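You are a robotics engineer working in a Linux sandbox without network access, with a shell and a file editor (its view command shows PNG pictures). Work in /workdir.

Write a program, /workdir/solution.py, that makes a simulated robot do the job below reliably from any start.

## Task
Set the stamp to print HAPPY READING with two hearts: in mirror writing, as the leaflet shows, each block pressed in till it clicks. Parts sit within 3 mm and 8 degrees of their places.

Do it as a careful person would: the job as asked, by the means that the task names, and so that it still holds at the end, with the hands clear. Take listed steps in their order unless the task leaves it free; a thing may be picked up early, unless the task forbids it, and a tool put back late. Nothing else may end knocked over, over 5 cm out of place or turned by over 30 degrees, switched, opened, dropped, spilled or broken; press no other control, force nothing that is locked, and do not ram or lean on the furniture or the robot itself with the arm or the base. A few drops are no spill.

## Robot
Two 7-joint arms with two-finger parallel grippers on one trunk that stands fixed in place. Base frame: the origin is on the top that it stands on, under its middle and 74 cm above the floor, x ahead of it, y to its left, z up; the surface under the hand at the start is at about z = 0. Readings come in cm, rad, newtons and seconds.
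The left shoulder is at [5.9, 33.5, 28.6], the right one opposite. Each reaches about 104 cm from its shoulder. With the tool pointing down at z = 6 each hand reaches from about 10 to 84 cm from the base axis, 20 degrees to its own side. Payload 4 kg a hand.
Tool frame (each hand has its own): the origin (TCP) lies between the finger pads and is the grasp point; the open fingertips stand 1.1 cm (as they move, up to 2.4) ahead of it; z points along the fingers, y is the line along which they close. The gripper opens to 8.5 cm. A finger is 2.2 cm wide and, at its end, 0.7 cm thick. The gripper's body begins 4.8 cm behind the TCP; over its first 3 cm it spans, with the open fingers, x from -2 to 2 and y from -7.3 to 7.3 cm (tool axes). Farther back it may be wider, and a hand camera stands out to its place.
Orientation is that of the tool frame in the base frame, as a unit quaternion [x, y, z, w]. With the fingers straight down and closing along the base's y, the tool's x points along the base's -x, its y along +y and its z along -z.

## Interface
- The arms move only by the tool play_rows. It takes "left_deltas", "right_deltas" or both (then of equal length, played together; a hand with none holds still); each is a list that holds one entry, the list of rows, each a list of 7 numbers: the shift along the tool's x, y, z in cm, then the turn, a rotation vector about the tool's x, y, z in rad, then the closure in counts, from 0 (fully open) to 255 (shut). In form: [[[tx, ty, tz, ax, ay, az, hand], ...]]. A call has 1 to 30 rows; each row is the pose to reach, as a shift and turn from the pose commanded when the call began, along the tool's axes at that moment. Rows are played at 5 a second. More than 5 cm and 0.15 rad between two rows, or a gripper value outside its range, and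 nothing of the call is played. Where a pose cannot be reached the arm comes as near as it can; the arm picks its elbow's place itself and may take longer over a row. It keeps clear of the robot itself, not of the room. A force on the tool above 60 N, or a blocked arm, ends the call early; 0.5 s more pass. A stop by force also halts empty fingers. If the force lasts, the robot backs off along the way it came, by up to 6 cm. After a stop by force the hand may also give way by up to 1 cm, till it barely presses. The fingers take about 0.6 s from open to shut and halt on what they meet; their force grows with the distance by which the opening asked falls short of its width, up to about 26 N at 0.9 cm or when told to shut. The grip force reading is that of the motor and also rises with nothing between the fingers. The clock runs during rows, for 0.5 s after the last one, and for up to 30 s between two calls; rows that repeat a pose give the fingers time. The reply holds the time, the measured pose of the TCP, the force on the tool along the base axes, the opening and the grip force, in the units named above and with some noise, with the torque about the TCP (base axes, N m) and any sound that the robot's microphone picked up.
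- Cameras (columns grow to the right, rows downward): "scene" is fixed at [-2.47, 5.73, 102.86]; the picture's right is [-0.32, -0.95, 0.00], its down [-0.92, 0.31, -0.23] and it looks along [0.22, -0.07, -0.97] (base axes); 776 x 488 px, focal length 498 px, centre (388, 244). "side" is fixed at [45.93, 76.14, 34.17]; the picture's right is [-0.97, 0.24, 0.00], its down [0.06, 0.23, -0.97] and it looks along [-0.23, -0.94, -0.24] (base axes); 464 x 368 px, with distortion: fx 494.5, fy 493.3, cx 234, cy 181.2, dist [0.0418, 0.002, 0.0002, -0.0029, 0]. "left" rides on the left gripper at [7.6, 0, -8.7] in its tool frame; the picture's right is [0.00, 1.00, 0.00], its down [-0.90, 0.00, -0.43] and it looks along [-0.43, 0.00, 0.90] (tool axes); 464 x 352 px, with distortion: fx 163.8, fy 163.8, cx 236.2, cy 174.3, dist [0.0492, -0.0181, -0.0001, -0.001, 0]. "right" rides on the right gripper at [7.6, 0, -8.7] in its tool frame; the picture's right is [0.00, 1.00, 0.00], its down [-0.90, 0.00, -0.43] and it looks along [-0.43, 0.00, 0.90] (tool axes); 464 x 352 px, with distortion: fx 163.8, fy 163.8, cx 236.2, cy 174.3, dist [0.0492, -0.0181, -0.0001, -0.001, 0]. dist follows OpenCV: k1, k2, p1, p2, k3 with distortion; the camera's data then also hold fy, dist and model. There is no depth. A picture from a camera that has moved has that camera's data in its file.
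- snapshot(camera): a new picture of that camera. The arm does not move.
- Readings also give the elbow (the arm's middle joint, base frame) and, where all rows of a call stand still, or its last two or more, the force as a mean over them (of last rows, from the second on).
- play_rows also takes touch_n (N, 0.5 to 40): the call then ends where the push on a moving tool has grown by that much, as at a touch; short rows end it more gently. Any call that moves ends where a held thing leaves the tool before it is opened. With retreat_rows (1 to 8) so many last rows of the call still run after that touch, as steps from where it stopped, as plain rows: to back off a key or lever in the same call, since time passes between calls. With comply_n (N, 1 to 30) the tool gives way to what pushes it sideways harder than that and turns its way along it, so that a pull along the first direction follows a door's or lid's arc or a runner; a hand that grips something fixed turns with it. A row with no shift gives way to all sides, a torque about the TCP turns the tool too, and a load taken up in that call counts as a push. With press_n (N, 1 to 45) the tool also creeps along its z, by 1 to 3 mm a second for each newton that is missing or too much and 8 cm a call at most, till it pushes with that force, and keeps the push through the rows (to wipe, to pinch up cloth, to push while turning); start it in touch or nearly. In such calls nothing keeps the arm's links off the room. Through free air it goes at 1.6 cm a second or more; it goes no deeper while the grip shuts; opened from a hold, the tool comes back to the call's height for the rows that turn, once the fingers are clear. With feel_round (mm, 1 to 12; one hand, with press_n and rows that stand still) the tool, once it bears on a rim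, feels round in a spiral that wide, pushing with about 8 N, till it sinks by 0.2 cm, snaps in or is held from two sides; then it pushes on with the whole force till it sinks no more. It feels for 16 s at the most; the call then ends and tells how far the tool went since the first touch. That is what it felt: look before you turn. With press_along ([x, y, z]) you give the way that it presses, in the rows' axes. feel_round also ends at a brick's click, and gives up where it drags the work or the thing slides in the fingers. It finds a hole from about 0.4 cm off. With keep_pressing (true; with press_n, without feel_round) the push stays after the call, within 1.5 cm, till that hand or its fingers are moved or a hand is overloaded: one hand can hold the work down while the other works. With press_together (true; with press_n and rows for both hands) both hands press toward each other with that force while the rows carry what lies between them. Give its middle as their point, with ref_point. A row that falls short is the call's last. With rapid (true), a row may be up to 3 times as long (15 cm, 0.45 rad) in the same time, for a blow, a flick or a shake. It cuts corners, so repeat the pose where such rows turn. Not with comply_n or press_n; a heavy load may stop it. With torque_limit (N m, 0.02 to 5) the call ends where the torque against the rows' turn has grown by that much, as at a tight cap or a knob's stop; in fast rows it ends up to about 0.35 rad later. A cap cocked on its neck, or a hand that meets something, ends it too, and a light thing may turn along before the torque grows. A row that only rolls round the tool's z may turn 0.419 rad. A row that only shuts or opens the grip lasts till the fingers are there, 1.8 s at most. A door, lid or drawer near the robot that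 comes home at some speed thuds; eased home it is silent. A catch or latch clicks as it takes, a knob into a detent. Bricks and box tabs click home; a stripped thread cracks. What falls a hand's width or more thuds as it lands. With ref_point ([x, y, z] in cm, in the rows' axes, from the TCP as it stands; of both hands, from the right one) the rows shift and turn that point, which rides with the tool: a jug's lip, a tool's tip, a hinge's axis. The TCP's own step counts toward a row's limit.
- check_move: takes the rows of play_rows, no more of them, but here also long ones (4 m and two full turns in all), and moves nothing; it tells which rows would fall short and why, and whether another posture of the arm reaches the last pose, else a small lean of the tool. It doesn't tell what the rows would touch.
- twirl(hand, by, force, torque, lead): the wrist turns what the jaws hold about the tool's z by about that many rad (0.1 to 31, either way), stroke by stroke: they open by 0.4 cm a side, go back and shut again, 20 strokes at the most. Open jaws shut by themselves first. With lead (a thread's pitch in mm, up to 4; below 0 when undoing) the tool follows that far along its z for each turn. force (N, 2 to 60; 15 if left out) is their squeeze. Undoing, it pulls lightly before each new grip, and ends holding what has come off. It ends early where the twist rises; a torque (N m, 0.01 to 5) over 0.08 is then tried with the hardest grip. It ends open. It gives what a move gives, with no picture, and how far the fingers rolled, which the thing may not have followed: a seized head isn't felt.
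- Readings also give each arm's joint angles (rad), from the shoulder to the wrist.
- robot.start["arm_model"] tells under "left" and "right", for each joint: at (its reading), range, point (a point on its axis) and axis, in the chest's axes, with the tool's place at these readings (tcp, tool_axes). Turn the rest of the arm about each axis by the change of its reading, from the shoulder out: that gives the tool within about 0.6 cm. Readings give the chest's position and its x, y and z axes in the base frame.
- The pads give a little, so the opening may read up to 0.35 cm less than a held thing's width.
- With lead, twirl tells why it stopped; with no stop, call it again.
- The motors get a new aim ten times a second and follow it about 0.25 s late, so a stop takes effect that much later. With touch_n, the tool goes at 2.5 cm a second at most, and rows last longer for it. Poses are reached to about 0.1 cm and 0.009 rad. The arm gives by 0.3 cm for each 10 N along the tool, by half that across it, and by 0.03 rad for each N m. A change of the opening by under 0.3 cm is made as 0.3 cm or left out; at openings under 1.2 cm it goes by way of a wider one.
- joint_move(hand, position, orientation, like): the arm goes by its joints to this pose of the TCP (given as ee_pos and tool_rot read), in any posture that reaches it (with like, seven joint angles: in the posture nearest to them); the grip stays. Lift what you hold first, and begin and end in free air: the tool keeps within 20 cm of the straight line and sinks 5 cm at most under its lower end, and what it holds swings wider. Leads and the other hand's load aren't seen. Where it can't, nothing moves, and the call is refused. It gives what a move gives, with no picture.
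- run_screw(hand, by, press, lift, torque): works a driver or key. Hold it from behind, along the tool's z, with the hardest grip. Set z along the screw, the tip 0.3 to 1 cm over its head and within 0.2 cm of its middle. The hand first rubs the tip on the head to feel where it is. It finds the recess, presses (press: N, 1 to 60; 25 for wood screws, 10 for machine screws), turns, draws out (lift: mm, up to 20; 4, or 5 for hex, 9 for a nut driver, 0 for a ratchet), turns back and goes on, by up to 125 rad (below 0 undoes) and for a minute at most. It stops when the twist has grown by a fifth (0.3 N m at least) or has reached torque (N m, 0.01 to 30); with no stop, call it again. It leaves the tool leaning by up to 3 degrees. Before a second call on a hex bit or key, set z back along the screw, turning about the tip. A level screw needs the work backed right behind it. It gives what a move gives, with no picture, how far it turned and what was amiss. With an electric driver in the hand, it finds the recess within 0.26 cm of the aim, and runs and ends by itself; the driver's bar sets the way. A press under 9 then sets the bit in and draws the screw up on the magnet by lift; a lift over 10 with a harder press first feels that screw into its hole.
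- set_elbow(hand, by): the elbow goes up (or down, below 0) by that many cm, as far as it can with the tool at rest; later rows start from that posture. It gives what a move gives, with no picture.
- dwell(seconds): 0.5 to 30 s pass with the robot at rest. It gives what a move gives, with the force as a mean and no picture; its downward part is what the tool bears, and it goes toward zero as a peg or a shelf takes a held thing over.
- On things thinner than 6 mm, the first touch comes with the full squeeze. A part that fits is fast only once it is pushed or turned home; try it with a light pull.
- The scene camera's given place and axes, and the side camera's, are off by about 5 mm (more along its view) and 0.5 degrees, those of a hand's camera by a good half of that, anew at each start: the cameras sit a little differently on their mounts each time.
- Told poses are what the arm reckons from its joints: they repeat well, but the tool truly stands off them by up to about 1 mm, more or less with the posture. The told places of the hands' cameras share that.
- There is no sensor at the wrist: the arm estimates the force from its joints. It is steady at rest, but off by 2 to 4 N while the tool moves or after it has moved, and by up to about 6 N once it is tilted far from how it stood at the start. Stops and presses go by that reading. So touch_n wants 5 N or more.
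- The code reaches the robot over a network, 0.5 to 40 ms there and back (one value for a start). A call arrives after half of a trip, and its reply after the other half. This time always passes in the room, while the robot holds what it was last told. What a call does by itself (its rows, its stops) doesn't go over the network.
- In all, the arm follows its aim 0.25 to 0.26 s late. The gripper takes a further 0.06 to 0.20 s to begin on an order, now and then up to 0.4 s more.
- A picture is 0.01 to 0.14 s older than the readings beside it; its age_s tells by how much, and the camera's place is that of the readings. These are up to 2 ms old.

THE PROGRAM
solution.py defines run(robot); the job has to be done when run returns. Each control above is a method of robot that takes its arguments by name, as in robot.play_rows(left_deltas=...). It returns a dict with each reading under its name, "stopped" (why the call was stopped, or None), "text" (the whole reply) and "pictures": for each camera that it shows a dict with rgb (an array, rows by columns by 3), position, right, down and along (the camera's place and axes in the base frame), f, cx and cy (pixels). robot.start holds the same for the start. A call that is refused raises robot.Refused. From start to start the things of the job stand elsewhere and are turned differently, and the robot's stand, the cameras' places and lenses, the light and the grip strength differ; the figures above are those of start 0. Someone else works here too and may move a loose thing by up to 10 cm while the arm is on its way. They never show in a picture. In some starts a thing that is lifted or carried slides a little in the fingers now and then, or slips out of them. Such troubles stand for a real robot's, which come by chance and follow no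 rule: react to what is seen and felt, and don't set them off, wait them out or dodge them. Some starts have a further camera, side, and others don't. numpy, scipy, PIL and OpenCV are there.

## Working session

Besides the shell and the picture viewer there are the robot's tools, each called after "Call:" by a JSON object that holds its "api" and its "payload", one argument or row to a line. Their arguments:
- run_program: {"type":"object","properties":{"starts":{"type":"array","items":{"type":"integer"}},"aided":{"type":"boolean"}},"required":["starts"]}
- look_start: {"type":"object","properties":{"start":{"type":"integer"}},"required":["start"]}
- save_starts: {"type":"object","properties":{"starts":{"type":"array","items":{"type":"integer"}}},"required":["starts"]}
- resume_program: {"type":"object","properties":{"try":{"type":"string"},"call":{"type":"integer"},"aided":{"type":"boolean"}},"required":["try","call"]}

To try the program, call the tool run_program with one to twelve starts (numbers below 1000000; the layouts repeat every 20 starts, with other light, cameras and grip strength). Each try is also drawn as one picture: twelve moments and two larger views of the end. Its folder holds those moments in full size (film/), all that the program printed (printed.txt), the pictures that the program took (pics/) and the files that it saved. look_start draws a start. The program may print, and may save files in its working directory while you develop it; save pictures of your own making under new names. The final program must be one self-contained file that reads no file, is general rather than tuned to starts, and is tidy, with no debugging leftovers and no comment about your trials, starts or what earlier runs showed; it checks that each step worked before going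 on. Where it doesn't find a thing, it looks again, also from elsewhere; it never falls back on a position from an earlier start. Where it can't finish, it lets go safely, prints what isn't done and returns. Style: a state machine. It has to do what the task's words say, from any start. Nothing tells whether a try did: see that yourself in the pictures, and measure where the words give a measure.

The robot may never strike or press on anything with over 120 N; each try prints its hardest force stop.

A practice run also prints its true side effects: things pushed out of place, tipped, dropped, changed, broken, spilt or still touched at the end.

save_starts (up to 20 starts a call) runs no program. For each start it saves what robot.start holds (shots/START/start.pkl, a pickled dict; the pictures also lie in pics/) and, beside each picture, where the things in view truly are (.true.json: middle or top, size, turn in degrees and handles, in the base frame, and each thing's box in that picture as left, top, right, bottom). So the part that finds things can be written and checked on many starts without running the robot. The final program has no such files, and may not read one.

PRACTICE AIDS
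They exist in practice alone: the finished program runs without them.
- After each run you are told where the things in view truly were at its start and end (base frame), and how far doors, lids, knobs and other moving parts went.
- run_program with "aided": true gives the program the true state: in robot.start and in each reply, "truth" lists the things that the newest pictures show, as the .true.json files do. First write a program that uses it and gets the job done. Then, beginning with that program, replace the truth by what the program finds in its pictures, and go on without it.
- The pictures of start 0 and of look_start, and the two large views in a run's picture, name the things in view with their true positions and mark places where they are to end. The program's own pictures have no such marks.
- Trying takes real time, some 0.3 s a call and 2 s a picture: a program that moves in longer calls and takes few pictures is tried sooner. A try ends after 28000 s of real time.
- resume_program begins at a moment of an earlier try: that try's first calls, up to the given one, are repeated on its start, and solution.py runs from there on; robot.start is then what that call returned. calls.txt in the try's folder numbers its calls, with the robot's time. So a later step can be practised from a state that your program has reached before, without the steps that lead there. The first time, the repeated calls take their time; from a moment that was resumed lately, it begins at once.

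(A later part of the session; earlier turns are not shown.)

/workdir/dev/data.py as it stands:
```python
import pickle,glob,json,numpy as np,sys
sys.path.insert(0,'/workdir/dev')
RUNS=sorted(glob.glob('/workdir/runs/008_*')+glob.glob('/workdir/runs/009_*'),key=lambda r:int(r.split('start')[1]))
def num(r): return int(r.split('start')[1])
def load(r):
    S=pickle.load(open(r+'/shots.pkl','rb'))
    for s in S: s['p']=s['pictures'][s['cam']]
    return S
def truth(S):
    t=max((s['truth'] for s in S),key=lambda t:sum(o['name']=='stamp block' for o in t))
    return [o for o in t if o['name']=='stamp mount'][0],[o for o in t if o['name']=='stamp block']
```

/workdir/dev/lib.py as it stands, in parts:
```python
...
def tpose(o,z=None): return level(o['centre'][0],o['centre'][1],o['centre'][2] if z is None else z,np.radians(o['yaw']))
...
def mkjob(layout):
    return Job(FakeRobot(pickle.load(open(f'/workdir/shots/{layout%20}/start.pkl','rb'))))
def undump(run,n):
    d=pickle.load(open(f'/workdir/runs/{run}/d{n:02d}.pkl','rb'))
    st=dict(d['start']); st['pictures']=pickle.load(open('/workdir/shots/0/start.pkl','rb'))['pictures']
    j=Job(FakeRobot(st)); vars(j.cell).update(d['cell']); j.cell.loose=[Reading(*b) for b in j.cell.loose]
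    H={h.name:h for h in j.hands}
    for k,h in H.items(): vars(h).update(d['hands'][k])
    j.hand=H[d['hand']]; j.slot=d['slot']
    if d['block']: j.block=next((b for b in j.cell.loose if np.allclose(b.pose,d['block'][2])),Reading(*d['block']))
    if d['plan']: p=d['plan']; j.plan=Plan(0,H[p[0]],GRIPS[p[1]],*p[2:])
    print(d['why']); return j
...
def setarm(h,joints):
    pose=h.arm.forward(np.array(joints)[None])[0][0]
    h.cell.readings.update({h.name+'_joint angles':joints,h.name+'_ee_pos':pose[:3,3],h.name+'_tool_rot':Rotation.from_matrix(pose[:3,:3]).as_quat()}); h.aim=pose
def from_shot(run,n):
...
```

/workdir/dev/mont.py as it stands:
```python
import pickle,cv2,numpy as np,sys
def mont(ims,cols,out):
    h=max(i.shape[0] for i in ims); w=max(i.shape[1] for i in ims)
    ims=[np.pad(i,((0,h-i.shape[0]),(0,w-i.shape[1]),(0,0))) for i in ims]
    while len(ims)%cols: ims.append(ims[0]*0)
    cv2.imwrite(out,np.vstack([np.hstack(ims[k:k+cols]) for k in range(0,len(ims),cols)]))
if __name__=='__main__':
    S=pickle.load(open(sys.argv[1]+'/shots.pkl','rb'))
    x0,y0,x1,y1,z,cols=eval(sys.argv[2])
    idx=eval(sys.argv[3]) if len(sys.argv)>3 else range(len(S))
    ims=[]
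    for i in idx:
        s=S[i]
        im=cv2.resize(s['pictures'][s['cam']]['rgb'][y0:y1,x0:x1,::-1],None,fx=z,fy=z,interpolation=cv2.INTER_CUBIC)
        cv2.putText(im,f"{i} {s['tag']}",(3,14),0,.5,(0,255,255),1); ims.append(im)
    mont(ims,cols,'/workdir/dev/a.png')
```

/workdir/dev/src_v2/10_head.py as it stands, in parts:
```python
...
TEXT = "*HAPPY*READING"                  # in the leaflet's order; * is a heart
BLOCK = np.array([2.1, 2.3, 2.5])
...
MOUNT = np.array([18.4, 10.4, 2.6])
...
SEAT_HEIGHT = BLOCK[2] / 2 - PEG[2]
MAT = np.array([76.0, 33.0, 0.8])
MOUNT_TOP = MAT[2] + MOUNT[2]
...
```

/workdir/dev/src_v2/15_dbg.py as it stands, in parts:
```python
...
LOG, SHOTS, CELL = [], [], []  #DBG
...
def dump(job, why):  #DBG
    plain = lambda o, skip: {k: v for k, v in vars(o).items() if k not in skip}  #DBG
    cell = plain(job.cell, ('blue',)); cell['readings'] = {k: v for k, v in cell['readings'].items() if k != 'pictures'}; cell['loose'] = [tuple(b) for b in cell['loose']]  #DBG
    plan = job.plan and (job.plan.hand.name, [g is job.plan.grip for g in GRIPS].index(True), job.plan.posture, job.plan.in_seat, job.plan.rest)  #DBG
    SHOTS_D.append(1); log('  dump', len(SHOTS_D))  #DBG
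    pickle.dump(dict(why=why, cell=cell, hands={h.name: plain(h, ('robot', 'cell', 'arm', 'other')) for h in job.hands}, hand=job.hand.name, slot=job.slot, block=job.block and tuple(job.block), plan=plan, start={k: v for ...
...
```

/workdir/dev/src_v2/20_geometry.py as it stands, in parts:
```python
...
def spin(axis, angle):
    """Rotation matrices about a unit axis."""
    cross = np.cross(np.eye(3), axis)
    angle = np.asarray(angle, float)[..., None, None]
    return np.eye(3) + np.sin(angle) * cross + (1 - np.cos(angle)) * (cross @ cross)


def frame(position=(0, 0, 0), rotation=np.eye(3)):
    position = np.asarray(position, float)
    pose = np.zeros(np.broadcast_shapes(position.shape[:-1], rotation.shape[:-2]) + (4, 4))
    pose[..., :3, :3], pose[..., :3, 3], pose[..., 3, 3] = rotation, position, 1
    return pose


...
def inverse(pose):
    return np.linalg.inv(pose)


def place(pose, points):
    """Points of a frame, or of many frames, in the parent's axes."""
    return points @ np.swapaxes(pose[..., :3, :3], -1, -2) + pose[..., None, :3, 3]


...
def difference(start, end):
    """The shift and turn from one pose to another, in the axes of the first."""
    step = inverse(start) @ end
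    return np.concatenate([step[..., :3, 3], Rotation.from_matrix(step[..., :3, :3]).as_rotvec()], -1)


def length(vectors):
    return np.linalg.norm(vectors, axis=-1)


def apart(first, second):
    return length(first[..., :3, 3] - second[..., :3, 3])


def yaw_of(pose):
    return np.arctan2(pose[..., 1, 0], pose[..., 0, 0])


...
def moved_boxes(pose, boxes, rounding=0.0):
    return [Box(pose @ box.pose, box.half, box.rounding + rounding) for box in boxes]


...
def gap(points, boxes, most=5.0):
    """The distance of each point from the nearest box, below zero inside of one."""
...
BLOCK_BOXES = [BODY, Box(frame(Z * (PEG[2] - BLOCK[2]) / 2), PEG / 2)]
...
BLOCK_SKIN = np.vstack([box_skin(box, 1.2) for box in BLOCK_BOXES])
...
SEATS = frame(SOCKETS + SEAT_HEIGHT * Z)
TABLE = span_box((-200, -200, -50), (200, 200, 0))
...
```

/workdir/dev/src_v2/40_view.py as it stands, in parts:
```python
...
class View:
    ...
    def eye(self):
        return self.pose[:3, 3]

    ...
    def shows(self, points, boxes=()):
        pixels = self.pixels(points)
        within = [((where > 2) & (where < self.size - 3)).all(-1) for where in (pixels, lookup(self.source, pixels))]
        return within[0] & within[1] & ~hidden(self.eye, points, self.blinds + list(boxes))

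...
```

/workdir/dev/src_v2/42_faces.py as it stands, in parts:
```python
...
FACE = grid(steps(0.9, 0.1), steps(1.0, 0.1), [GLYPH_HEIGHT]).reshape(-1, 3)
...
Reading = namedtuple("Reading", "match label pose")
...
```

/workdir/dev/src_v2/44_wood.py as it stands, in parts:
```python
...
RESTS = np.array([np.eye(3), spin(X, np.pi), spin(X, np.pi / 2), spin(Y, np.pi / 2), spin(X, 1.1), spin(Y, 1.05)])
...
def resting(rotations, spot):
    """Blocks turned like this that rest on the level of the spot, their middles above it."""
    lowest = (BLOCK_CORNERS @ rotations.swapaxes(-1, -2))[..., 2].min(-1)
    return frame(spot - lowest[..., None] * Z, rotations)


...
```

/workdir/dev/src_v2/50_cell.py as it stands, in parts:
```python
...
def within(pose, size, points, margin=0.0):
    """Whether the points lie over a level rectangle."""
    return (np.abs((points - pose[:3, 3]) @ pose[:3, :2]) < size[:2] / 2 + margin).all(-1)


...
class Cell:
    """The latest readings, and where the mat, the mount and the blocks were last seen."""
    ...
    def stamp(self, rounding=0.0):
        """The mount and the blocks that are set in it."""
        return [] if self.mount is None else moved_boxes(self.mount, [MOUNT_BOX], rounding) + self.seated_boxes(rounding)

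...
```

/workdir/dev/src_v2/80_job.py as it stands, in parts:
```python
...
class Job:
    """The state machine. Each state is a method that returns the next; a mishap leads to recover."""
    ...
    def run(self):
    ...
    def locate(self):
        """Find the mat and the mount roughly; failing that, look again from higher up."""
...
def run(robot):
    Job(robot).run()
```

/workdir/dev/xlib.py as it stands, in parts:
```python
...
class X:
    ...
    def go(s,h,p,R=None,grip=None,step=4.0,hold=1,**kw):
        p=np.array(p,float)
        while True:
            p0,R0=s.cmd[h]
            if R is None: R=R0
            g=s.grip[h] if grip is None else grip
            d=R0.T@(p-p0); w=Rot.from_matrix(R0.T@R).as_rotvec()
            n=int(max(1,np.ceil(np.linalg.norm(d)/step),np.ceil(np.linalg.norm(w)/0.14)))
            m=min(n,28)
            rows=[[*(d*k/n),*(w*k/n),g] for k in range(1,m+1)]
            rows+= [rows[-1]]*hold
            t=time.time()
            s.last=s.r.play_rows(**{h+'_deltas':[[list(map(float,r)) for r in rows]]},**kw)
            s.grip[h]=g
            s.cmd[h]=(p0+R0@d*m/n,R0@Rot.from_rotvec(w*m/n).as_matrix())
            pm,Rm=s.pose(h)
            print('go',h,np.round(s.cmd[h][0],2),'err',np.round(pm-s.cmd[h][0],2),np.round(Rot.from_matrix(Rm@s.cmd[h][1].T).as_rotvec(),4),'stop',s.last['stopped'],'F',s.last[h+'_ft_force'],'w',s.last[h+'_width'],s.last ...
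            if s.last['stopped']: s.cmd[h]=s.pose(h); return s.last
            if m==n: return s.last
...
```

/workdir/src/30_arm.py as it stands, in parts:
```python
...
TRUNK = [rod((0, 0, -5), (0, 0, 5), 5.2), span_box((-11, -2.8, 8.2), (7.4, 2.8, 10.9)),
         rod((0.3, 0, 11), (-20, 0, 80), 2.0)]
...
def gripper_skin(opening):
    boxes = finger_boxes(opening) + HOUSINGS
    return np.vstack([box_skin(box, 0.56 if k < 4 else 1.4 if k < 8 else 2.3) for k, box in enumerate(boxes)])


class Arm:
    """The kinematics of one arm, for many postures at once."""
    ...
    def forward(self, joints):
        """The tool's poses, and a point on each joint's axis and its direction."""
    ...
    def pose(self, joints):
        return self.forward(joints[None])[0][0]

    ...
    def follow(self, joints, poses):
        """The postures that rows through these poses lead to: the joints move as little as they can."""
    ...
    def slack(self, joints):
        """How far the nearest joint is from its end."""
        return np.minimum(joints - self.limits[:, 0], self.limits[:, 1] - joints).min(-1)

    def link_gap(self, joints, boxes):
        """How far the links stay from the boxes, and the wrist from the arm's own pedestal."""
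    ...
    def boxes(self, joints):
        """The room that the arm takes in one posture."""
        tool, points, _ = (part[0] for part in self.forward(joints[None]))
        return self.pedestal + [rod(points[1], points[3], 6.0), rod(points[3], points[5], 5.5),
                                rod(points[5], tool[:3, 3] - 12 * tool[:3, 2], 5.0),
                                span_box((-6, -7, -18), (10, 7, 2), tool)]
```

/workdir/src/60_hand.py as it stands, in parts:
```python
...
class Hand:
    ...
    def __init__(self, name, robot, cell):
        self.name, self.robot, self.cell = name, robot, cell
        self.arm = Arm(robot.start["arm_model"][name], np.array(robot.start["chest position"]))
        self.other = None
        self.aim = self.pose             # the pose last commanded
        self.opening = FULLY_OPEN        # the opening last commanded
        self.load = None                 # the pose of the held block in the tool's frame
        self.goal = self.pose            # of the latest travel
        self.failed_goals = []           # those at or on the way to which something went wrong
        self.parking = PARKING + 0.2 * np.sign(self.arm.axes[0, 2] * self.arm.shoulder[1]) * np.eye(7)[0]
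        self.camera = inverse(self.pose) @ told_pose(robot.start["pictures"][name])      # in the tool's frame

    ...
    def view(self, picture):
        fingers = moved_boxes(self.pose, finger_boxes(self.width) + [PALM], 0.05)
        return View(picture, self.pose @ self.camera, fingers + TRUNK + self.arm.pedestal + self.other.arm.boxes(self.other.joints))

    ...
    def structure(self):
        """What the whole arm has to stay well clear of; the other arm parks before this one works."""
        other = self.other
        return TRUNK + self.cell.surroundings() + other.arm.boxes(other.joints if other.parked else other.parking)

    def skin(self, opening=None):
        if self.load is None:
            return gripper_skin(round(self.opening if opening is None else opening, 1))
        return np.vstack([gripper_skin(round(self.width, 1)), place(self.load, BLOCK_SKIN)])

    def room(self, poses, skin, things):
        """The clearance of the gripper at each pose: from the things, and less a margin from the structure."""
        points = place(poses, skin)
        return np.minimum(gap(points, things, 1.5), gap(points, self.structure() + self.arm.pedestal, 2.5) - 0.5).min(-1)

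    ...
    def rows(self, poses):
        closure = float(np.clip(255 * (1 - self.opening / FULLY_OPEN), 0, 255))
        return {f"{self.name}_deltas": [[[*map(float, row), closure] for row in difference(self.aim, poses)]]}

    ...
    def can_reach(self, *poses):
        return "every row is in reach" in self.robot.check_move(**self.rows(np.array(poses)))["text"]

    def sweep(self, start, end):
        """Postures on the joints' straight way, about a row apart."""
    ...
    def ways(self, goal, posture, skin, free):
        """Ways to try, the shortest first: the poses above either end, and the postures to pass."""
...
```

```bash
cd /workdir && cat > /tmp/t.py <<'E'
exec(open('/workdir/dev/lib.py').read())
import json
L={}
for r in RUNS:
    S=load(r); m,b=truth(S); n=num(r)%20
    t=max((s['truth'] for s in S),key=lambda t:len(t))
    mat=[o for o in t if 'mat' in o['name']]
    L[n]=dict(mount=m,blocks=b,mat=mat)
    print(n,len(b),'mount',m['centre'][:2],m['yaw'],'mat',[(o['centre'][:2],o['yaw']) for o in mat],'tilts',[(o['tilt'],o['centre']) for o in b if o['tilt']>5], 'table',[o['centre'][:2] for o in b if o['foot_top_z'][0]<0.4])
print(set(o['name'] for o in t))
pickle.dump(L,open('dev/layouts.pkl','wb'))
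E
python3 /tmp/t.py
```

```text
0 14 mount [29.5, -5.5] -90.0 mat [] tilts [(60, [15.6, -39.4, 1.1])] table [[7.9, -13.5], [14.3, 3.2], [8.1, 3.3], [15.6, -39.4]]
10 14 mount [36.0, -5.0] -75.0 mat [] tilts [(90, [11.4, 38.6, 1.1])] table [[13.2, -12.0], [14.1, 11.9], [16.2, -0.3], [11.4, 38.6], [14.3, 4.8]]
1 14 mount [29.5, -15.5] -90.0 mat [] tilts [(90, [14.6, 7.6, 1.1])] table [[8.9, -2.5], [14.6, 7.6], [9.2, -16.4], [13.4, -47.5]]
2 14 mount [34.4, -9.5] -169.0 mat [] tilts [(180, [12.9, -9.8, 1.3])] table [[12.7, 20.5], [9.8, 7.5], [10.3, -8.8], [8.1, -24.2], [12.9, -9.8]]
3 14 mount [29.5, 4.5] -90.0 mat [] tilts [(90, [15.9, 11.8, 1.1]), (180, [13.5, -20.7, 1.3])] table [[15.9, 11.8], [13.5, -20.7], [14.6, -1.4]]
4 14 mount [34.3, -19.3] 158.0 mat [] tilts [(90, [9.4, 16.0, 1.2])] table [[9.4, 16.0], [6.2, 7.9], [5.2, -23.7]]
6 14 mount [28.0, -14.7] -90.0 mat [] tilts [(90, [15.5, -24.9, 1.2]), (180, [13.3, 5.3, 1.3])] table [[12.9, -2.8], [15.5, -24.9], [13.3, 5.3], [12.9, -17.6], [16.1, -31.8]]
7 14 mount [31.3, -16.2] -54.0 mat [] tilts [(180, [12.4, -12.7, 1.3]), (90, [15.0, -23.7, 1.1])] table [[8.2, -45.6], [16.5, -1.3], [12.4, -12.7], [15.0, -23.7]]
8 14 mount [37.9, 1.5] 150.0 mat [] tilts [(90, [14.5, 22.0, 1.2]), (90, [15.0, -1.6, 1.2])] table [[9.9, -11.5], [14.5, 22.0], [15.0, -1.6], [16.1, -15.1], [10.4, -6.5]]
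12 14 mount [29.5, -5.5] -90.0 mat [] tilts [(180, [12.8, -39.2, 1.3])] table [[12.8, -9.6], [12.8, -39.2], [16.1, 1.6]]
14 14 mount [36.4, -11.8] 1.0 mat [] tilts [(180, [12.8, 29.0, 1.3])] table [[12.8, 29.0], [14.0, -2.3], [16.3, -8.1]]
17 14 mount [38.2, -16.4] -89.0 mat [] tilts [] table [[3.5, -24.1], [15.4, 23.6], [12.6, 10.1], [16.7, -6.5]]
{'project board', 'stamp block', 'stamp mount'}
```

```bash
cd /workdir && cat > /tmp/t.py <<'E'
exec(open('/workdir/dev/lib.py').read())
import json
L=pickle.load(open('dev/layouts.pkl','rb'))
for n in range(20):
    T={}
    for f in glob.glob(f'shots/{n}/pics/*.true.json'):
        for o in json.load(open(f))['things']: T[(o['name'],*o['centre'])]=o
    t=list(T.values())
    b=[o for o in t if o['name']=='stamp block']; m=[o for o in t if o['name']=='stamp mount'][0]; bd=[o for o in t if o['name']=='project board']
    if n in L: b=L[n]['blocks']
    L[n]=dict(mount=m,blocks=b,board=bd)
    j=mkjob(n); j.locate(); L[n]['mat']=j.cell.mat
    P=np.array([o['centre'] for o in b]); d=length(P[:,None,:2]-P[:,:2])+99*np.eye(len(P))
    print(n,len(b),'mount',m['centre'][:2],m['yaw'],'mat',j.cell.mat[:2,3],'%.0f'%np.degrees(yaw_of(j.cell.mat)),'minsep %.1f'%d.min(),'tilts',[(o['tilt'],o['centre']) for o in b if o['tilt']>5], 'table',[o['centre'][:2] for o in b if o['foot_top_z'][0]<0.4 and o['tilt']<5])
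pickle.dump(L,open('dev/layouts.pkl','wb'))
E
python3 /tmp/t.py
```

```text
0 14 mount [29.5, -5.5] -90.0 mat [35. -4.] -90 minsep 6.0 tilts [(60, [15.6, -39.4, 1.1])] table [[7.9, -13.5], [14.3, 3.2], [8.1, 3.3]]
1 14 mount [29.5, -15.5] -90.0 mat [ 34.   -15.75] -90 minsep 4.8 tilts [(90, [14.6, 7.6, 1.1])] table [[8.9, -2.5], [9.2, -16.4], [13.4, -47.5]]
2 14 mount [34.4, -9.5] -169.0 mat [33.75 -5.75] -90 minsep 2.8 tilts [(180, [12.9, -9.8, 1.3])] table [[12.7, 20.5], [9.8, 7.5], [10.3, -8.8], [8.1, -24.2]]
3 14 mount [29.5, 4.5] -90.0 mat [35.25  4.  ] -90 minsep 6.0 tilts [(90, [15.9, 11.8, 1.1]), (180, [13.5, -20.7, 1.3])] table [[14.6, -1.4]]
4 14 mount [34.3, -19.3] 158.0 mat [ 28.75 -15.  ] -90 minsep 5.3 tilts [(90, [9.4, 16.0, 1.2])] table [[6.2, 7.9], [5.2, -23.7]]
5 14 mount [24.5, -0.5] -90.0 mat [29.5 -0.5] -90 minsep 4.6 tilts [(90, [9.8, 11.0, 1.2])] table [[2.2, 17.7]]
6 14 mount [28.0, -14.7] -90.0 mat [33.75 -5.25] -90 minsep 5.0 tilts [(90, [15.5, -24.9, 1.2]), (180, [13.3, 5.3, 1.3])] table [[12.9, -2.8], [12.9, -17.6], [16.1, -31.8]]
7 14 mount [31.3, -16.2] -54.0 mat [ 34.  -15.5] -90 minsep 4.3 tilts [(180, [12.4, -12.7, 1.3]), (90, [15.0, -23.7, 1.1])] table [[8.2, -45.6], [16.5, -1.3]]
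8 14 mount [37.9, 1.5] 150.0 mat [33.75  4.25] -90 minsep 5.0 tilts [(90, [14.5, 22.0, 1.2]), (90, [15.0, -1.6, 1.2])] table [[9.9, -11.5], [16.1, -15.1], [10.4, -6.5]]
9 14 mount [29.5, 4.5] -90.0 mat [35.5   4.25] -90 minsep 4.8 tilts [(180, [13.1, 15.9, 1.3])] table [[4.9, 19.2], [10.1, -21.8]]
10 14 mount [36.0, -5.0] -75.0 mat [33.75  4.75] -90 minsep 4.9 tilts [(90, [11.4, 38.6, 1.1])] table [[13.2, -12.0], [14.1, 11.9], [16.2, -0.3], [14.3, 4.8]]
11 14 mount [29.5, -5.5] -90.0 mat [34. -6.] -90 minsep 5.3 tilts [] table [[10.4, -13.3], [10.0, -7.6], [7.3, -21.5]]
12 14 mount [29.5, -5.5] -90.0 mat [33.5 -5.5] -90 minsep 5.0 tilts [(180, [12.8, -39.2, 1.3])] table [[12.8, -9.6], [16.1, 1.6]]
13 14 mount [24.5, -10.5] -90.0 mat [ 28.75 -10.75] -90 minsep 4.2 tilts [] table [[8.4, -14.7], [-0.1, -26.6], [7.9, 7.5], [2.3, -11.9]]
14 14 mount [36.4, -11.8] 1.0 mat [35.  -5.5] -90 minsep 6.2 tilts [(180, [12.8, 29.0, 1.3])] table [[14.0, -2.3], [16.3, -8.1]]
15 14 mount [28.1, -0.5] -113.0 mat [34.25  0.25] -90 minsep 4.4 tilts [] table [[16.3, 8.6], [11.2, -12.8], [14.2, 1.5], [16.7, -28.2]]
16 14 mount [24.5, -5.5] -90.0 mat [28.75 -5.5 ] -90 minsep 5.3 tilts [] table [[11.5, 8.1], [11.0, -1.2], [4.3, -12.1]]
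17 14 mount [38.2, -16.4] -89.0 mat [33.75 -5.5 ] -90 minsep 6.7 tilts [] table [[3.5, -24.1], [15.4, 23.6], [12.6, 10.1], [16.7, -6.5]]
18 14 mount [31.7, -18.0] -88.0 mat [ 28.25 -15.5 ] -90 minsep 4.4 tilts [(180, [8.6, 8.9, 1.3])] table [[6.9, -5.9], [7.8, -19.8], [1.8, -14.0]]
19 14 mount [29.5, 4.5] -90.0 mat [34.25  5.  ] -90 minsep 5.4 tilts [(90, [14.7, 22.8, 1.1]), (90, [15.7, 12.9, 1.1])] table [[13.9, 6.4], [1.5, 21.2]]
```

```bash
cd /workdir && cat > dev/kin.py <<'E'
"""Kinematic stand-in for the robot with oracle perception: tests planning and the state machine."""
import os
os.environ['OMP_NUM_THREADS']=os.environ['OPENBLAS_NUM_THREADS']='1'
exec(open('/workdir/dev/lib.py').read())
cv2.setNumThreads(1)
LAY=pickle.load(open('/workdir/dev/layouts.pkl','rb'))
LINES=[]
def log(*a): LINES.append('%6.1f '%W.clock+' '.join(str(x) for x in a))
def record(*a): pass
def dump(job,why): W.mishaps.append(why)
def make_world(n,seed):
    rng=np.random.default_rng(seed*100+n); L=LAY[n]; mat=L['mat']; mount=tpose(L['mount'],MOUNT_TOP)
    labels=list(TEXT); rng.shuffle(labels); blocks=[]
    src=list(L['blocks'])
    shift=np.zeros(3)
    def sup(p): return MAT[2]*within(mat,MAT,p,0.0)
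    for k,label in enumerate(labels):
        o=src[k] if k<len(src) else None
        for _ in range(500):
            if o is not None and _==0 and seed%2==0: p=np.array(o['centre'][:2]+[0.]); 
            elif o is not None and _<50: p=np.array(o['centre'][:2]+[0.])+np.r_[rng.normal(0,3,2),0]
            else: p=place(mat,np.array([[rng.uniform(-34,34),rng.uniform(-14,10),0]]))[0]*[1,1,0]
            ok=not within(mount,MOUNT,p,2.2) and all(length((b['pose'][:3,3]-p)[:2])>3.3 for b in blocks) and within(mat,MAT,p,1.6)==within(mat,MAT,p,-1.6)
            ok=ok and length(p[:2])>8.3 and min(length(p[:2]-[5.9,s*33.5]) for s in (1,-1))>7.4 and p[0]>-0.5 and (place(inverse(mat),p[None])[0,1]<11.5)
            if ok or (o is not None and _==0 and seed%2==0): break
        tilt=o['tilt'] if o else 0
        rest={0:RESTS[0],180:RESTS[1],90:RESTS[rng.integers(2,4)],60:RESTS[rng.integers(4,6)]}[tilt if tilt in (0,180,90,60) else 0]
        yaw=np.radians(o['yaw']) if o and seed==0 else rng.uniform(-np.pi,np.pi)
        blocks.append(dict(label=label,pose=resting(spin(Z,yaw)@rest,p+sup(p)*Z)))
    return mat,mount,blocks
class World:
    class Refused(Exception): pass
    def __init__(s,n,seed):
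        s.start=pickle.load(open(f'/workdir/shots/{n}/start.pkl','rb')); s.mat,s.mount,s.blocks=make_world(n,seed)
        s.clock=0; s.mishaps=[]; s.hits=[]; s.held={}; s.seated=[]; s.swings=0
        s.arm={h:Arm(s.start['arm_model'][h],np.array(s.start['chest position'])) for h in ('left','right')}
        s.q={h:np.array(s.start[h+'_joint angles']) for h in s.arm}; s.w={h:8.5 for h in s.arm}
        s.aim={h:s.arm[h].pose(s.q[h]) for h in s.arm}; s.start.update(s.reply())
    def reply(s,text='',stopped=None):
        r=dict(clock=s.clock,text=text,stopped=stopped)
        for h in s.arm:
            p=s.arm[h].pose(s.q[h]); r.update({h+'_ee_pos':p[:3,3],h+'_tool_rot':Rotation.from_matrix(p[:3,:3]).as_quat(),h+'_joint angles':s.q[h],h+'_width':s.w[h],h+'_ft_force':[0,0,0]})
        return r
    def check(s,h,qs):
        poses=s.arm[h].forward(qs)[0]; pts=place(poses,gripper_skin(round(s.w[h],1)))
        if h in s.held: pts=np.concatenate([pts,place(poses@s.held[h][1],BLOCK_SKIN)],1)
        oth='left' if h=='right' else 'right'
        things=[bx for b in s.blocks if h not in s.held or b is not s.held[h][0] for bx in moved_boxes(b['pose'],BLOCK_BOXES)]
        g=gap(pts,things+TRUNK+s.arm[oth].boxes(s.q[oth])+s.arm[h].pedestal+[TABLE],1.0).min()
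        if g<-0.08: s.hits.append((round(s.clock),round(g,2))); log('HIT',g)
    def play_rows(s,left_deltas=None,right_deltas=None,**o):
        h='left' if left_deltas else 'right'; rows=np.array((left_deltas or right_deltas)[0]); arm=s.arm[h]
        poses=s.aim[h]@frame(rows[:,:3],Rotation.from_rotvec(rows[:,3:6]).as_matrix())
        d=difference(np.concatenate([s.aim[h][None],poses[:-1]]),poses)
        assert len(rows)<=30 and length(d[:,:3]).max()<=5 and length(d[:,3:]).max()<=0.15,(length(d[:,:3]).max(),length(d[:,3:]).max())
        want=8.5*(1-rows[-1,6]/255); text=''
        if h in s.held and want>s.w[h]:
            b=s.held.pop(h)[0]
            if abs(b['pose'][2,3]-MOUNT_TOP-SEAT_HEIGHT)<0.3: s.seated.append(b)
        if h not in s.held: s.w[h]=want if want>0 else s.w[h]
        qs=np.clip(arm.follow(s.q[h],poses),*arm.limits.T); s.check(h,qs); s.q[h]=qs[-1]; s.aim[h]=poses[-1]; s.clock+=0.5+0.2*len(rows)
        tool=arm.pose(s.q[h])
        if want==0 and h not in s.held:
            near=[b for b in s.blocks if apart(b['pose'],tool)<2.6 and not any(b is x for x in s.seated)]
            s.w[h]=0
            if near:
                b=min(near,key=lambda b:apart(b['pose'],tool)); s.held[h]=(b,inverse(tool)@b['pose']); s.w[h]=float(np.abs(tool[:3,1]@b['pose'][:3,:3])@BLOCK)
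        if h in s.held:
            b=s.held[h][0]; b['pose']=tool@s.held[h][1]
            if within(s.mount,MOUNT,b['pose'][:3,3]) and b['pose'][2,3]<MOUNT_TOP+SEAT_HEIGHT+0.3: text='heard: snap'
        return s.reply(text)
    def joint_move(s,hand,position,orientation,like):
        qs=np.linspace(s.q[hand],like,10); s.check(hand,qs); s.clock+=1+1.5*np.abs(qs[0]-qs[-1]).max(); s.q[hand]=qs[-1]; s.aim[hand]=s.arm[hand].pose(qs[-1]); s.swings+=1+99*(hand in s.held)
        return s.reply()
    def check_move(s,**k): return dict(text='every row is in reach')
    def snapshot(s,camera): s.clock+=0.1; return dict(text='',pictures=s.start['pictures'])
def lying(): return [b for b in W.blocks if not any(b is x for x in W.seated) and not any(b is x[0] for x in W.held.values())]
def oracle(self,view,boxes):
    out=[]
    for b in lying():
        p=b['pose'][:3,3]; up=b['pose'][2,2]>0.99
        if length((p-view.eye)[:2])<1.3*(view.eye[2]-3) and view.shows(place(b['pose'],FACE) if up else p[None],[*boxes,*self.stamp()]).mean()>0.75:
            out.append(Reading(0.95,b['label'],b['pose']) if up else Reading(0,None,frame(p)))
    return out
def near_truth(p): return min(lying(),key=lambda b:length(b['pose'][:3,3]-p))
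def _track(self,view,boxes=(),doubt=1): self.mount=W.mount; return 1
def _mat(self,views,weight=1): self.mat=W.mat; return True
Cell.sight_blocks=oracle; Cell.track_mount=_track; Cell.find_mat=_mat; Cell.spot_mount=lambda s,v,b=():W.mount; Cell.read_seat=lambda s,v,k:1
calibrate=lambda views,marks,mount:(np.eye(4),W.mount,0.1)
fit_body=lambda views,spot,*a,**k:Reading(0.95,None,near_truth(spot)['pose'])
Job.measure=lambda s,view:s.block._replace(match=0.95,pose=near_truth(s.block.pose[:3,3])['pose'])
Job.check_load=lambda s,view:None
_View=View
class View(_View):
    def __init__(s,picture,pose,blinds):
        k=picture['rgb'].shape
        if k not in CACHE: CACHE[k]=vars(_View(picture,pose,[]))
        vars(s).update(CACHE[k]); s.pose,s.blinds=pose,list(blinds)
CACHE={}
def trial(n,seed):
    global W,J
    W=World(n,seed); LINES.clear(); CELL.clear(); t=time.process_time()
    import io,contextlib
    with contextlib.redirect_stdout(io.StringIO()): J=Job(W); J.run()
    good=sum(any(b['label']==TEXT[k] and apart(b['pose'],W.mount@SEATS[k])<0.4 for b in W.seated) for k in range(14))
    open(f'/tmp/kin_{n}_{seed}.log','w').write('\n'.join(LINES))
    print(n,seed,'seated',good,'clock %.0f cpu %.0f'%(W.clock,time.process_time()-t),'swings',W.swings,'stages',sum(' put [' in l for l in LINES),'hits',W.hits[:4],dict(Counter(W.mishaps)),flush=True)
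if __name__=='__main__':
    for seed in eval(sys.argv[2]):
        for n in eval(sys.argv[1]): trial(n,seed)
E
(timeout 550 python3 dev/kin.py "range(0,10)" "[0]" > /tmp/k1.txt 2>&1 &  timeout 550 python3 dev/kin.py "range(10,20)" "[0]" > /tmp/k2.txt 2>&1; wait); cat /tmp/k1.txt /tmp/k2.txt
```

```text
0 0 seated 14 clock 429 cpu 53 swings 1 stages 2 hits [] {'carry: the right hand has no free way': 1}
1 0 seated 14 clock 437 cpu 62 swings 8 stages 3 hits [] {'search: no hand can look there': 1}
2 0 seated 12 clock 708 cpu 92 swings 35 stages 3 hits [] {'search: no hand can look there': 1, 'grasp: the fingers did not close on the block': 18, 'carry: the right hand has no free way': 1}
3 0 seated 12 clock 862 cpu 141 swings 2 stages 18 hits [] {'grasp: the fingers did not close on the block': 9, 'approach: the right hand has no free way': 2, 'approach: the left hand has no free way': 2}
4 0 seated 14 clock 466 cpu 65 swings 112 stages 4 hits [] {'search: no hand can look there': 1}
5 0 seated 13 clock 649 cpu 85 swings 2 stages 14 hits [] {'search: no hand can look there': 1}
10 0 seated 14 clock 479 cpu 58 swings 12 stages 2 hits [] {'search: no hand can look there': 1, 'grasp: the fingers did not close on the block': 3}
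11 0 seated 13 clock 549 cpu 74 swings 5 stages 2 hits [] {'grasp: the fingers did not close on the block': 14}
12 0 seated 13 clock 622 cpu 88 swings 6 stages 11 hits [] {'grasp: the fingers did not close on the block': 4}
13 0 seated 0 clock 66 cpu 33 swings 7 stages 0 hits [] {'search: no hand can look there': 2, 'inspect: the right hand has no free way': 18}
14 0 seated 14 clock 442 cpu 59 swings 9 stages 3 hits [] {'search: no hand can look there': 1}
15 0 seated 14 clock 389 cpu 47 swings 2 stages 1 hits [] {'search: no hand can look there': 1}
16 0 seated 14 clock 433 cpu 68 swings 5 stages 3 hits [] {'search: no hand can look there': 1}
17 0 seated 14 clock 409 cpu 56 swings 6 stages 2 hits [] {'carry: the right hand has no free way': 1}
```

```bash
cd /workdir && grep -n -B14 -m1 "MISHAP the fingers did not" /tmp/kin_11_0.log; echo; grep -n "put \[\|plan " /tmp/kin_5_0.log | tail -30; echo; head -40 /tmp/kin_13_0.log
```

```text
193- 251.7   >> heard: snap
194- 251.7   press z 6.28 push 0.0 1
195- 252.4   >> heard: snap
196- 252.4   pressed [-0.    0.   -0.08 -0.   -0.   -0.  ] 2
197- 254.0 confirm right 6
198- 254.1 choose right 6
199- 254.1 inspect right 7
200- 264.8   block R 0.95 [10.   -7.6   1.25]
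201- 264.8 decide left 7
202- 264.8   plan left cost 4.5 set angle 0 open 4.2
203- 264.8 approach left 7
204- 268.4   near 0.95 [-0. -0.  0.] [ 0.  0. -0.] z 1.25
205- 268.4 grasp left 7
206- 271.6   width 0.00 off [ 0. -0. -0. -0. -0.  0.]
207: 271.6 MISHAP the fingers did not close on the block

244: 325.6   plan right cost 23.6 stage angle -90 open 4.0
251: 337.2   put [27.5  25.5   1.95] short 0.00 push 0.0
256: 343.6   plan right cost 23.6 stage angle -90 open 4.0
263: 354.8   put [27.5  25.5   1.95] short 0.00 push 0.0
268: 361.2   plan right cost 23.6 stage angle -90 open 4.0
275: 372.6   put [27.5  25.5   1.95] short 0.00 push 0.0
280: 379.2   plan right cost 23.6 stage angle -90 open 4.0
287: 390.4   put [27.5  25.5   1.95] short 0.00 push 0.0
292: 396.8   plan right cost 23.6 stage angle -90 open 4.0
299: 408.4   put [27.5  25.5   1.95] short 0.00 push 0.0
304: 415.0   plan right cost 23.6 stage angle -90 open 4.0
311: 426.4   put [27.5  25.5   1.95] short 0.00 push 0.0
316: 433.0   plan right cost 23.6 stage angle -90 open 4.0
323: 444.4   put [27.5  25.5   1.95] short 0.00 push 0.0
328: 451.0   plan right cost 23.6 stage angle -90 open 4.0
335: 462.2   put [27.5  25.5   1.95] short 0.00 push 0.0
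340: 468.6   plan right cost 23.6 stage angle -90 open 4.0
347: 479.8   put [27.5  25.5   1.95] short 0.00 push 0.0
352: 486.2   plan right cost 23.6 stage angle -90 open 4.0
359: 497.6   put [27.5  25.5   1.95] short 0.00 push 0.0
364: 504.2   plan right cost 23.6 stage angle -90 open 4.0
371: 515.6   put [27.5  25.5   1.95] short 0.00 push 0.0
376: 522.0   plan right cost 23.6 stage angle -90 open 4.0
383: 533.2   put [27.5  25.5   1.95] short 0.00 push 0.0
388: 539.6   plan right cost 23.6 stage angle -90 open 4.0
395: 550.8   put [27.5  25.5   1.95] short 0.00 push 0.0
404: 559.4   plan right cost 1.7 set angle 0 open 4.2
426: 586.9   plan left cost 1.9 set angle 0 open 4.2
448: 604.5   plan left cost 2.3 set angle 0 open 4.2
470: 624.5   plan left cost 2.2 set angle 0 open 4.2

   0.0 locate left None
   0.0 calibrate left None
  16.7   calibration [0. 0. 0.] 0.10
  16.7 choose left None
  16.7 calibrate left None
  38.4   calibration [0. 0. 0.] 0.10
  38.4 choose right None
  38.4 search right 0
  39.8   search [ 19.75 -10.75   1.8 ] 9 GAPHER*IA
  39.8 choose right 0
  39.8 search right 0
  42.4   search [ 7.75 13.25  1.8 ] 11 GAPHER*IAYP
  42.4 choose right 0
  42.4 search right 0
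  44.4   search [ 1.75 -7.75  1.8 ] 12 GPHERIYPA*AN
  44.4 choose right 0
  44.4 search right 0
  48.2   search [ 22.75 -40.75   1.8 ] 13 GPHRIYPA*ANE*
  48.2 choose right 0
  48.2 search right 0
  48.2 MISHAP no hand can look there
  48.2 recover right 0
  48.2 choose right 0
  48.2 search right 0
  51.0   search [ 25.75 -10.75   1.8 ] 13 RYPA*ANE*HPIG
  51.0 choose right 0
  51.0 search right 0
  53.8   search [31.75 22.25  1.8 ] 13 YPA*ANE*HPIGR
  53.8 choose right 0
  53.8 search right 0
  56.6   search [16.75 31.25  1.8 ] 13 PA*ANE*HPIGRY
  56.6 choose right 0
  56.6 search right 0
  56.6 MISHAP no hand can look there
  56.6 recover right 0
  56.6 choose right 0
  56.6 search right 0
  66.1   search [ 4.75 28.25  1.8 ] 13 PA*ANE*HPIGRY
  66.1 choose right 0
  66.1 inspect right 0
```

```bash
cd /workdir && sed -i 's/apart(b\[.pose.\],tool)<2.6/apart(b["pose"],tool)<3.2/' dev/kin.py && sed -i 's/^def dump(job,why): W.mishaps.append(why)/class Halt(Exception): pass\nHALT=[]\ndef dump(job,why):\n    W.mishaps.append(why)\n    if any(h in why for h in HALT): raise Halt(why)/' dev/kin.py && sed -n 40,60p /tmp/kin_13_0.log; cat > /tmp/t.py <<'E'
__name__='x'
exec(open('/workdir/dev/kin.py').read())
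HALT.append('inspect: the right')
try: trial(13,0)
except Halt as e:
    import traceback; traceback.print_exception(e.__context__)
h=J.hands[1]; print(h.joints,h.pose[:3,3],h.pose[:3,2],h.goal[:3,3], J.hands[0].joints)
posture=np.append(h.parking[:6],0); goal=h.arm.pose(posture); skin=h.skin()
things, bounds, ends = h.cell.things(), h.structure() + [TABLE], np.array([h.joints, posture])
print(h.room(np.array([h.aim, goal]), skin, things),h.arm.link_gap(ends, bounds),h.arm.slack(ends))
def free(poses,postures):
    print('  ',h.arm.slack(postures).min(),h.arm.link_gap(postures,bounds).min(),h.room(poses,skin,things).min()); return True
for first,last,st in h.ways(goal,posture,skin,free):
    joints = np.vstack([st[:1]] + [h.sweep(*pair)[1:] for pair in zip(st, st[1:])]); sw=h.arm.forward(joints)[0]; print(len(st),place(sw, skin)[..., 2].min(),end=''); free(sw,joints)
E
python3 /tmp/t.py
```

```text
  66.1 inspect right 0
  66.1 MISHAP the right hand has no free way
  66.1 recover right 0
  66.1 choose right 0
  66.1 inspect right 0
  66.1 MISHAP the right hand has no free way
  66.1 recover right 0
  66.1 choose right 0
  66.1 inspect right 0
  66.1 MISHAP the right hand has no free way
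  66.1 recover right 0
  66.1 choose right 0
  66.1 inspect right 0
  66.1 MISHAP the right hand has no free way
  66.1 recover right 0
  66.1 choose right 0
  66.1 inspect right 0
  66.1 MISHAP the right hand has no free way
  66.1 recover right 0
  66.1 choose right 0
  66.1 inspect right 0
[ 1.706  1.229 -1.     0.783  1.237  1.756 -2.336] [-7.638 28.25  11.802] [ 0.423 -0.    -0.906] [ 40.868 -39.92   72.475] [ 0.321 -0.515  0.1    1.502  0.518  0.987 -1.903]
[1.493 1.5  ] [2. 8.] [0.286 1.031]
   0.2863549899338178 2.0 1.4931658082810308
   0.1989179256896796 2.0 1.4931658082810308
   0.059148285130359524 0.0 -0.5436379280485273
   1.030730000000001 8.0 1.5
2 10.356893671984356   0.2863549899338178 -4.8 -6.280590013946659
2 15.999999101234353   0.1989179256896796 -4.8 -5.904434450897686
2 23.999990917191802   0.059148285130359524 -3.8 -6.312104166607618
3 10.356893671984356   0.2863549899338178 -2.8 -5.796181012131848
3 15.999999101234353   0.1989179256896796 -1.7999999999999998 -6.122244225385483
3 23.606398753861626   0.059148285130359524 -1.7999999999999998 -5.290300153442879
3 10.356893671984356   0.2863549899338178 -3.8 -6.2571297852271055
3 15.999999101234353   0.1989179256896796 -2.8 -6.453690241888817
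3 23.999990917191802   0.059148285130359524 -1.7999999999999998 -6.049291264956016
4 10.356893671984356   0.2863549899338178 -0.5 -2.0978027362957588
4 15.999999101234353   0.1989179256896796 -0.5 -2.262899794414357
4 23.604481532206655   0.059148285130359524 -3.5 -2.3225922057510306
4 10.356893671984356   0.2863549899338178 -0.5 1.2267564509906306
4 15.999999101234353   0.1989179256896796 -1.5 0.8574594219905762
4 23.999990917191802   0.059148285130359524 -2.5 -0.543630011722902Traceback (most recent call last):
  File "/workdir/src/80_job.py", line 33, in run
    state = state()
  File "/workdir/src/80_job.py", line 209, in inspect
    view, seen = self.look(self.block.pose[:3, 3], 15, [view.eye for view in self.views], hands)
                 ~~~~~~~~~^^^^^^^^^^^^^^^^^^^^^^^^^^^^^^^^^^^^^^^^^^^^^^^^^^^^^^^^^^^^^^^^^^^^^^
  File "/workdir/src/80_job.py", line 56, in look
    self.go_above(point, height, earlier, hands)
    ~~~~~~~~~~~~~^^^^^^^^^^^^^^^^^^^^^^^^^^^^^^^
  File "/workdir/src/80_job.py", line 64, in go_above
    self.use(hand)
    ~~~~~~~~^^^^^^
  File "/workdir/src/80_job.py", line 45, in use
    hand.other.park()
    ~~~~~~~~~~~~~~~^^
  File "/workdir/src/60_hand.py", line 266, in park
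    self.travel(self.arm.pose(posture), posture)
    ~~~~~~~~~~~^^^^^^^^^^^^^^^^^^^^^^^^^^^^^^^^^
  File "/workdir/src/60_hand.py", line 236, in travel
    moves = self.route(goal, posture, self.skin(opening), then)
  File "/workdir/src/60_hand.py", line 229, in route
    raise NoWay(f"the {self.name} hand has no free way")
x.NoWay: the right hand has no free way
```

```bash
cd /workdir && cat > /tmp/t.py <<'E'
__name__='x'
exec(open('/workdir/dev/kin.py').read())
import cProfile,pstats
cProfile.run('trial(0,0)','/tmp/prof')
pstats.Stats('/tmp/prof').sort_stats('cumtime').print_stats(32)
E
python3 /tmp/t.py | cut -c1-150 | grep -v "^$"
```

```text
0 0 seated 14 clock 429 cpu 86 swings 1 stages 2 hits [] {'carry: the right hand has no free way': 1}
Fri Jan  1 22:07:08 2027    /tmp/prof
         79351779 function calls (79350963 primitive calls) in 94.799 seconds
   Ordered by: cumulative time
   List reduced from 455 to 32 due to restriction <32>
   ncalls  tottime  percall  cumtime  percall filename:lineno(function)
        1    0.000    0.000   94.878   94.878 {built-in method builtins.exec}
        1    0.000    0.000   94.878   94.878 <string>:1(<module>)
        1    0.000    0.000   94.878   94.878 <string>:104(trial)
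        1    0.002    0.002   94.864   94.864 /workdir/src/80_job.py:28(run)
       29    0.002    0.000   72.812    2.511 /workdir/src/80_job.py:177(best_plan)
       56    0.145    0.003   62.069    1.108 /workdir/src/70_plan.py:69(plan_setting)
    17408    0.241    0.000   60.495    0.003 /workdir/src/60_hand.py:78(room)
     4177    0.135    0.000   58.289    0.014 /workdir/src/70_plan.py:37(clearance)
       16    0.001    0.000   40.646    2.540 /workdir/src/80_job.py:203(inspect)
       16    0.001    0.000   38.021    2.376 /workdir/src/80_job.py:233(decide)
    65170    6.267    0.000   37.650    0.001 /workdir/src/30_arm.py:47(forward)
    18189    0.093    0.000   33.524    0.002 /workdir/src/60_hand.py:68(structure)
    40622   20.624    0.001   30.424    0.001 /workdir/src/20_geometry.py:98(gap)
   477166    5.919    0.000   30.357    0.000 /workdir/src/20_geometry.py:8(spin)
    18533    0.243    0.000   19.570    0.001 /workdir/src/30_arm.py:112(boxes)
       62    0.113    0.002   15.841    0.255 /workdir/src/70_plan.py:43(workable_grips)
       69    0.003    0.000   15.550    0.225 /workdir/src/60_hand.py:232(travel)
      712    0.062    0.000   15.497    0.022 /workdir/src/60_hand.py:83(postures)
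       69    0.014    0.000   12.626    0.183 /workdir/src/60_hand.py:200(route)
      712    1.155    0.002   11.921    0.017 /workdir/src/30_arm.py:60(solve)
    18231    0.063    0.000   11.380    0.001 /workdir/src/60_hand.py:52(parked)
      838    0.418    0.000   11.311    0.013 /workdir/src/30_arm.py:86(follow)
    18996    0.058    0.000   10.849    0.001 /workdir/src/30_arm.py:57(pose)
        6    0.006    0.001   10.740    1.790 /workdir/src/70_plan.py:119(plan_staging)
    55607    4.004    0.000    9.178    0.000 /workdir/src/20_geometry.py:81(rod)
      149    0.002    0.000    8.334    0.056 /workdir/src/60_hand.py:191(ways)
      630    0.016    0.000    8.330    0.013 /workdir/src/60_hand.py:180(exits)
       23    0.000    0.000    7.809    0.340 /workdir/src/80_job.py:55(look)
       23    0.001    0.000    7.291    0.317 /workdir/src/80_job.py:59(go_above)
```

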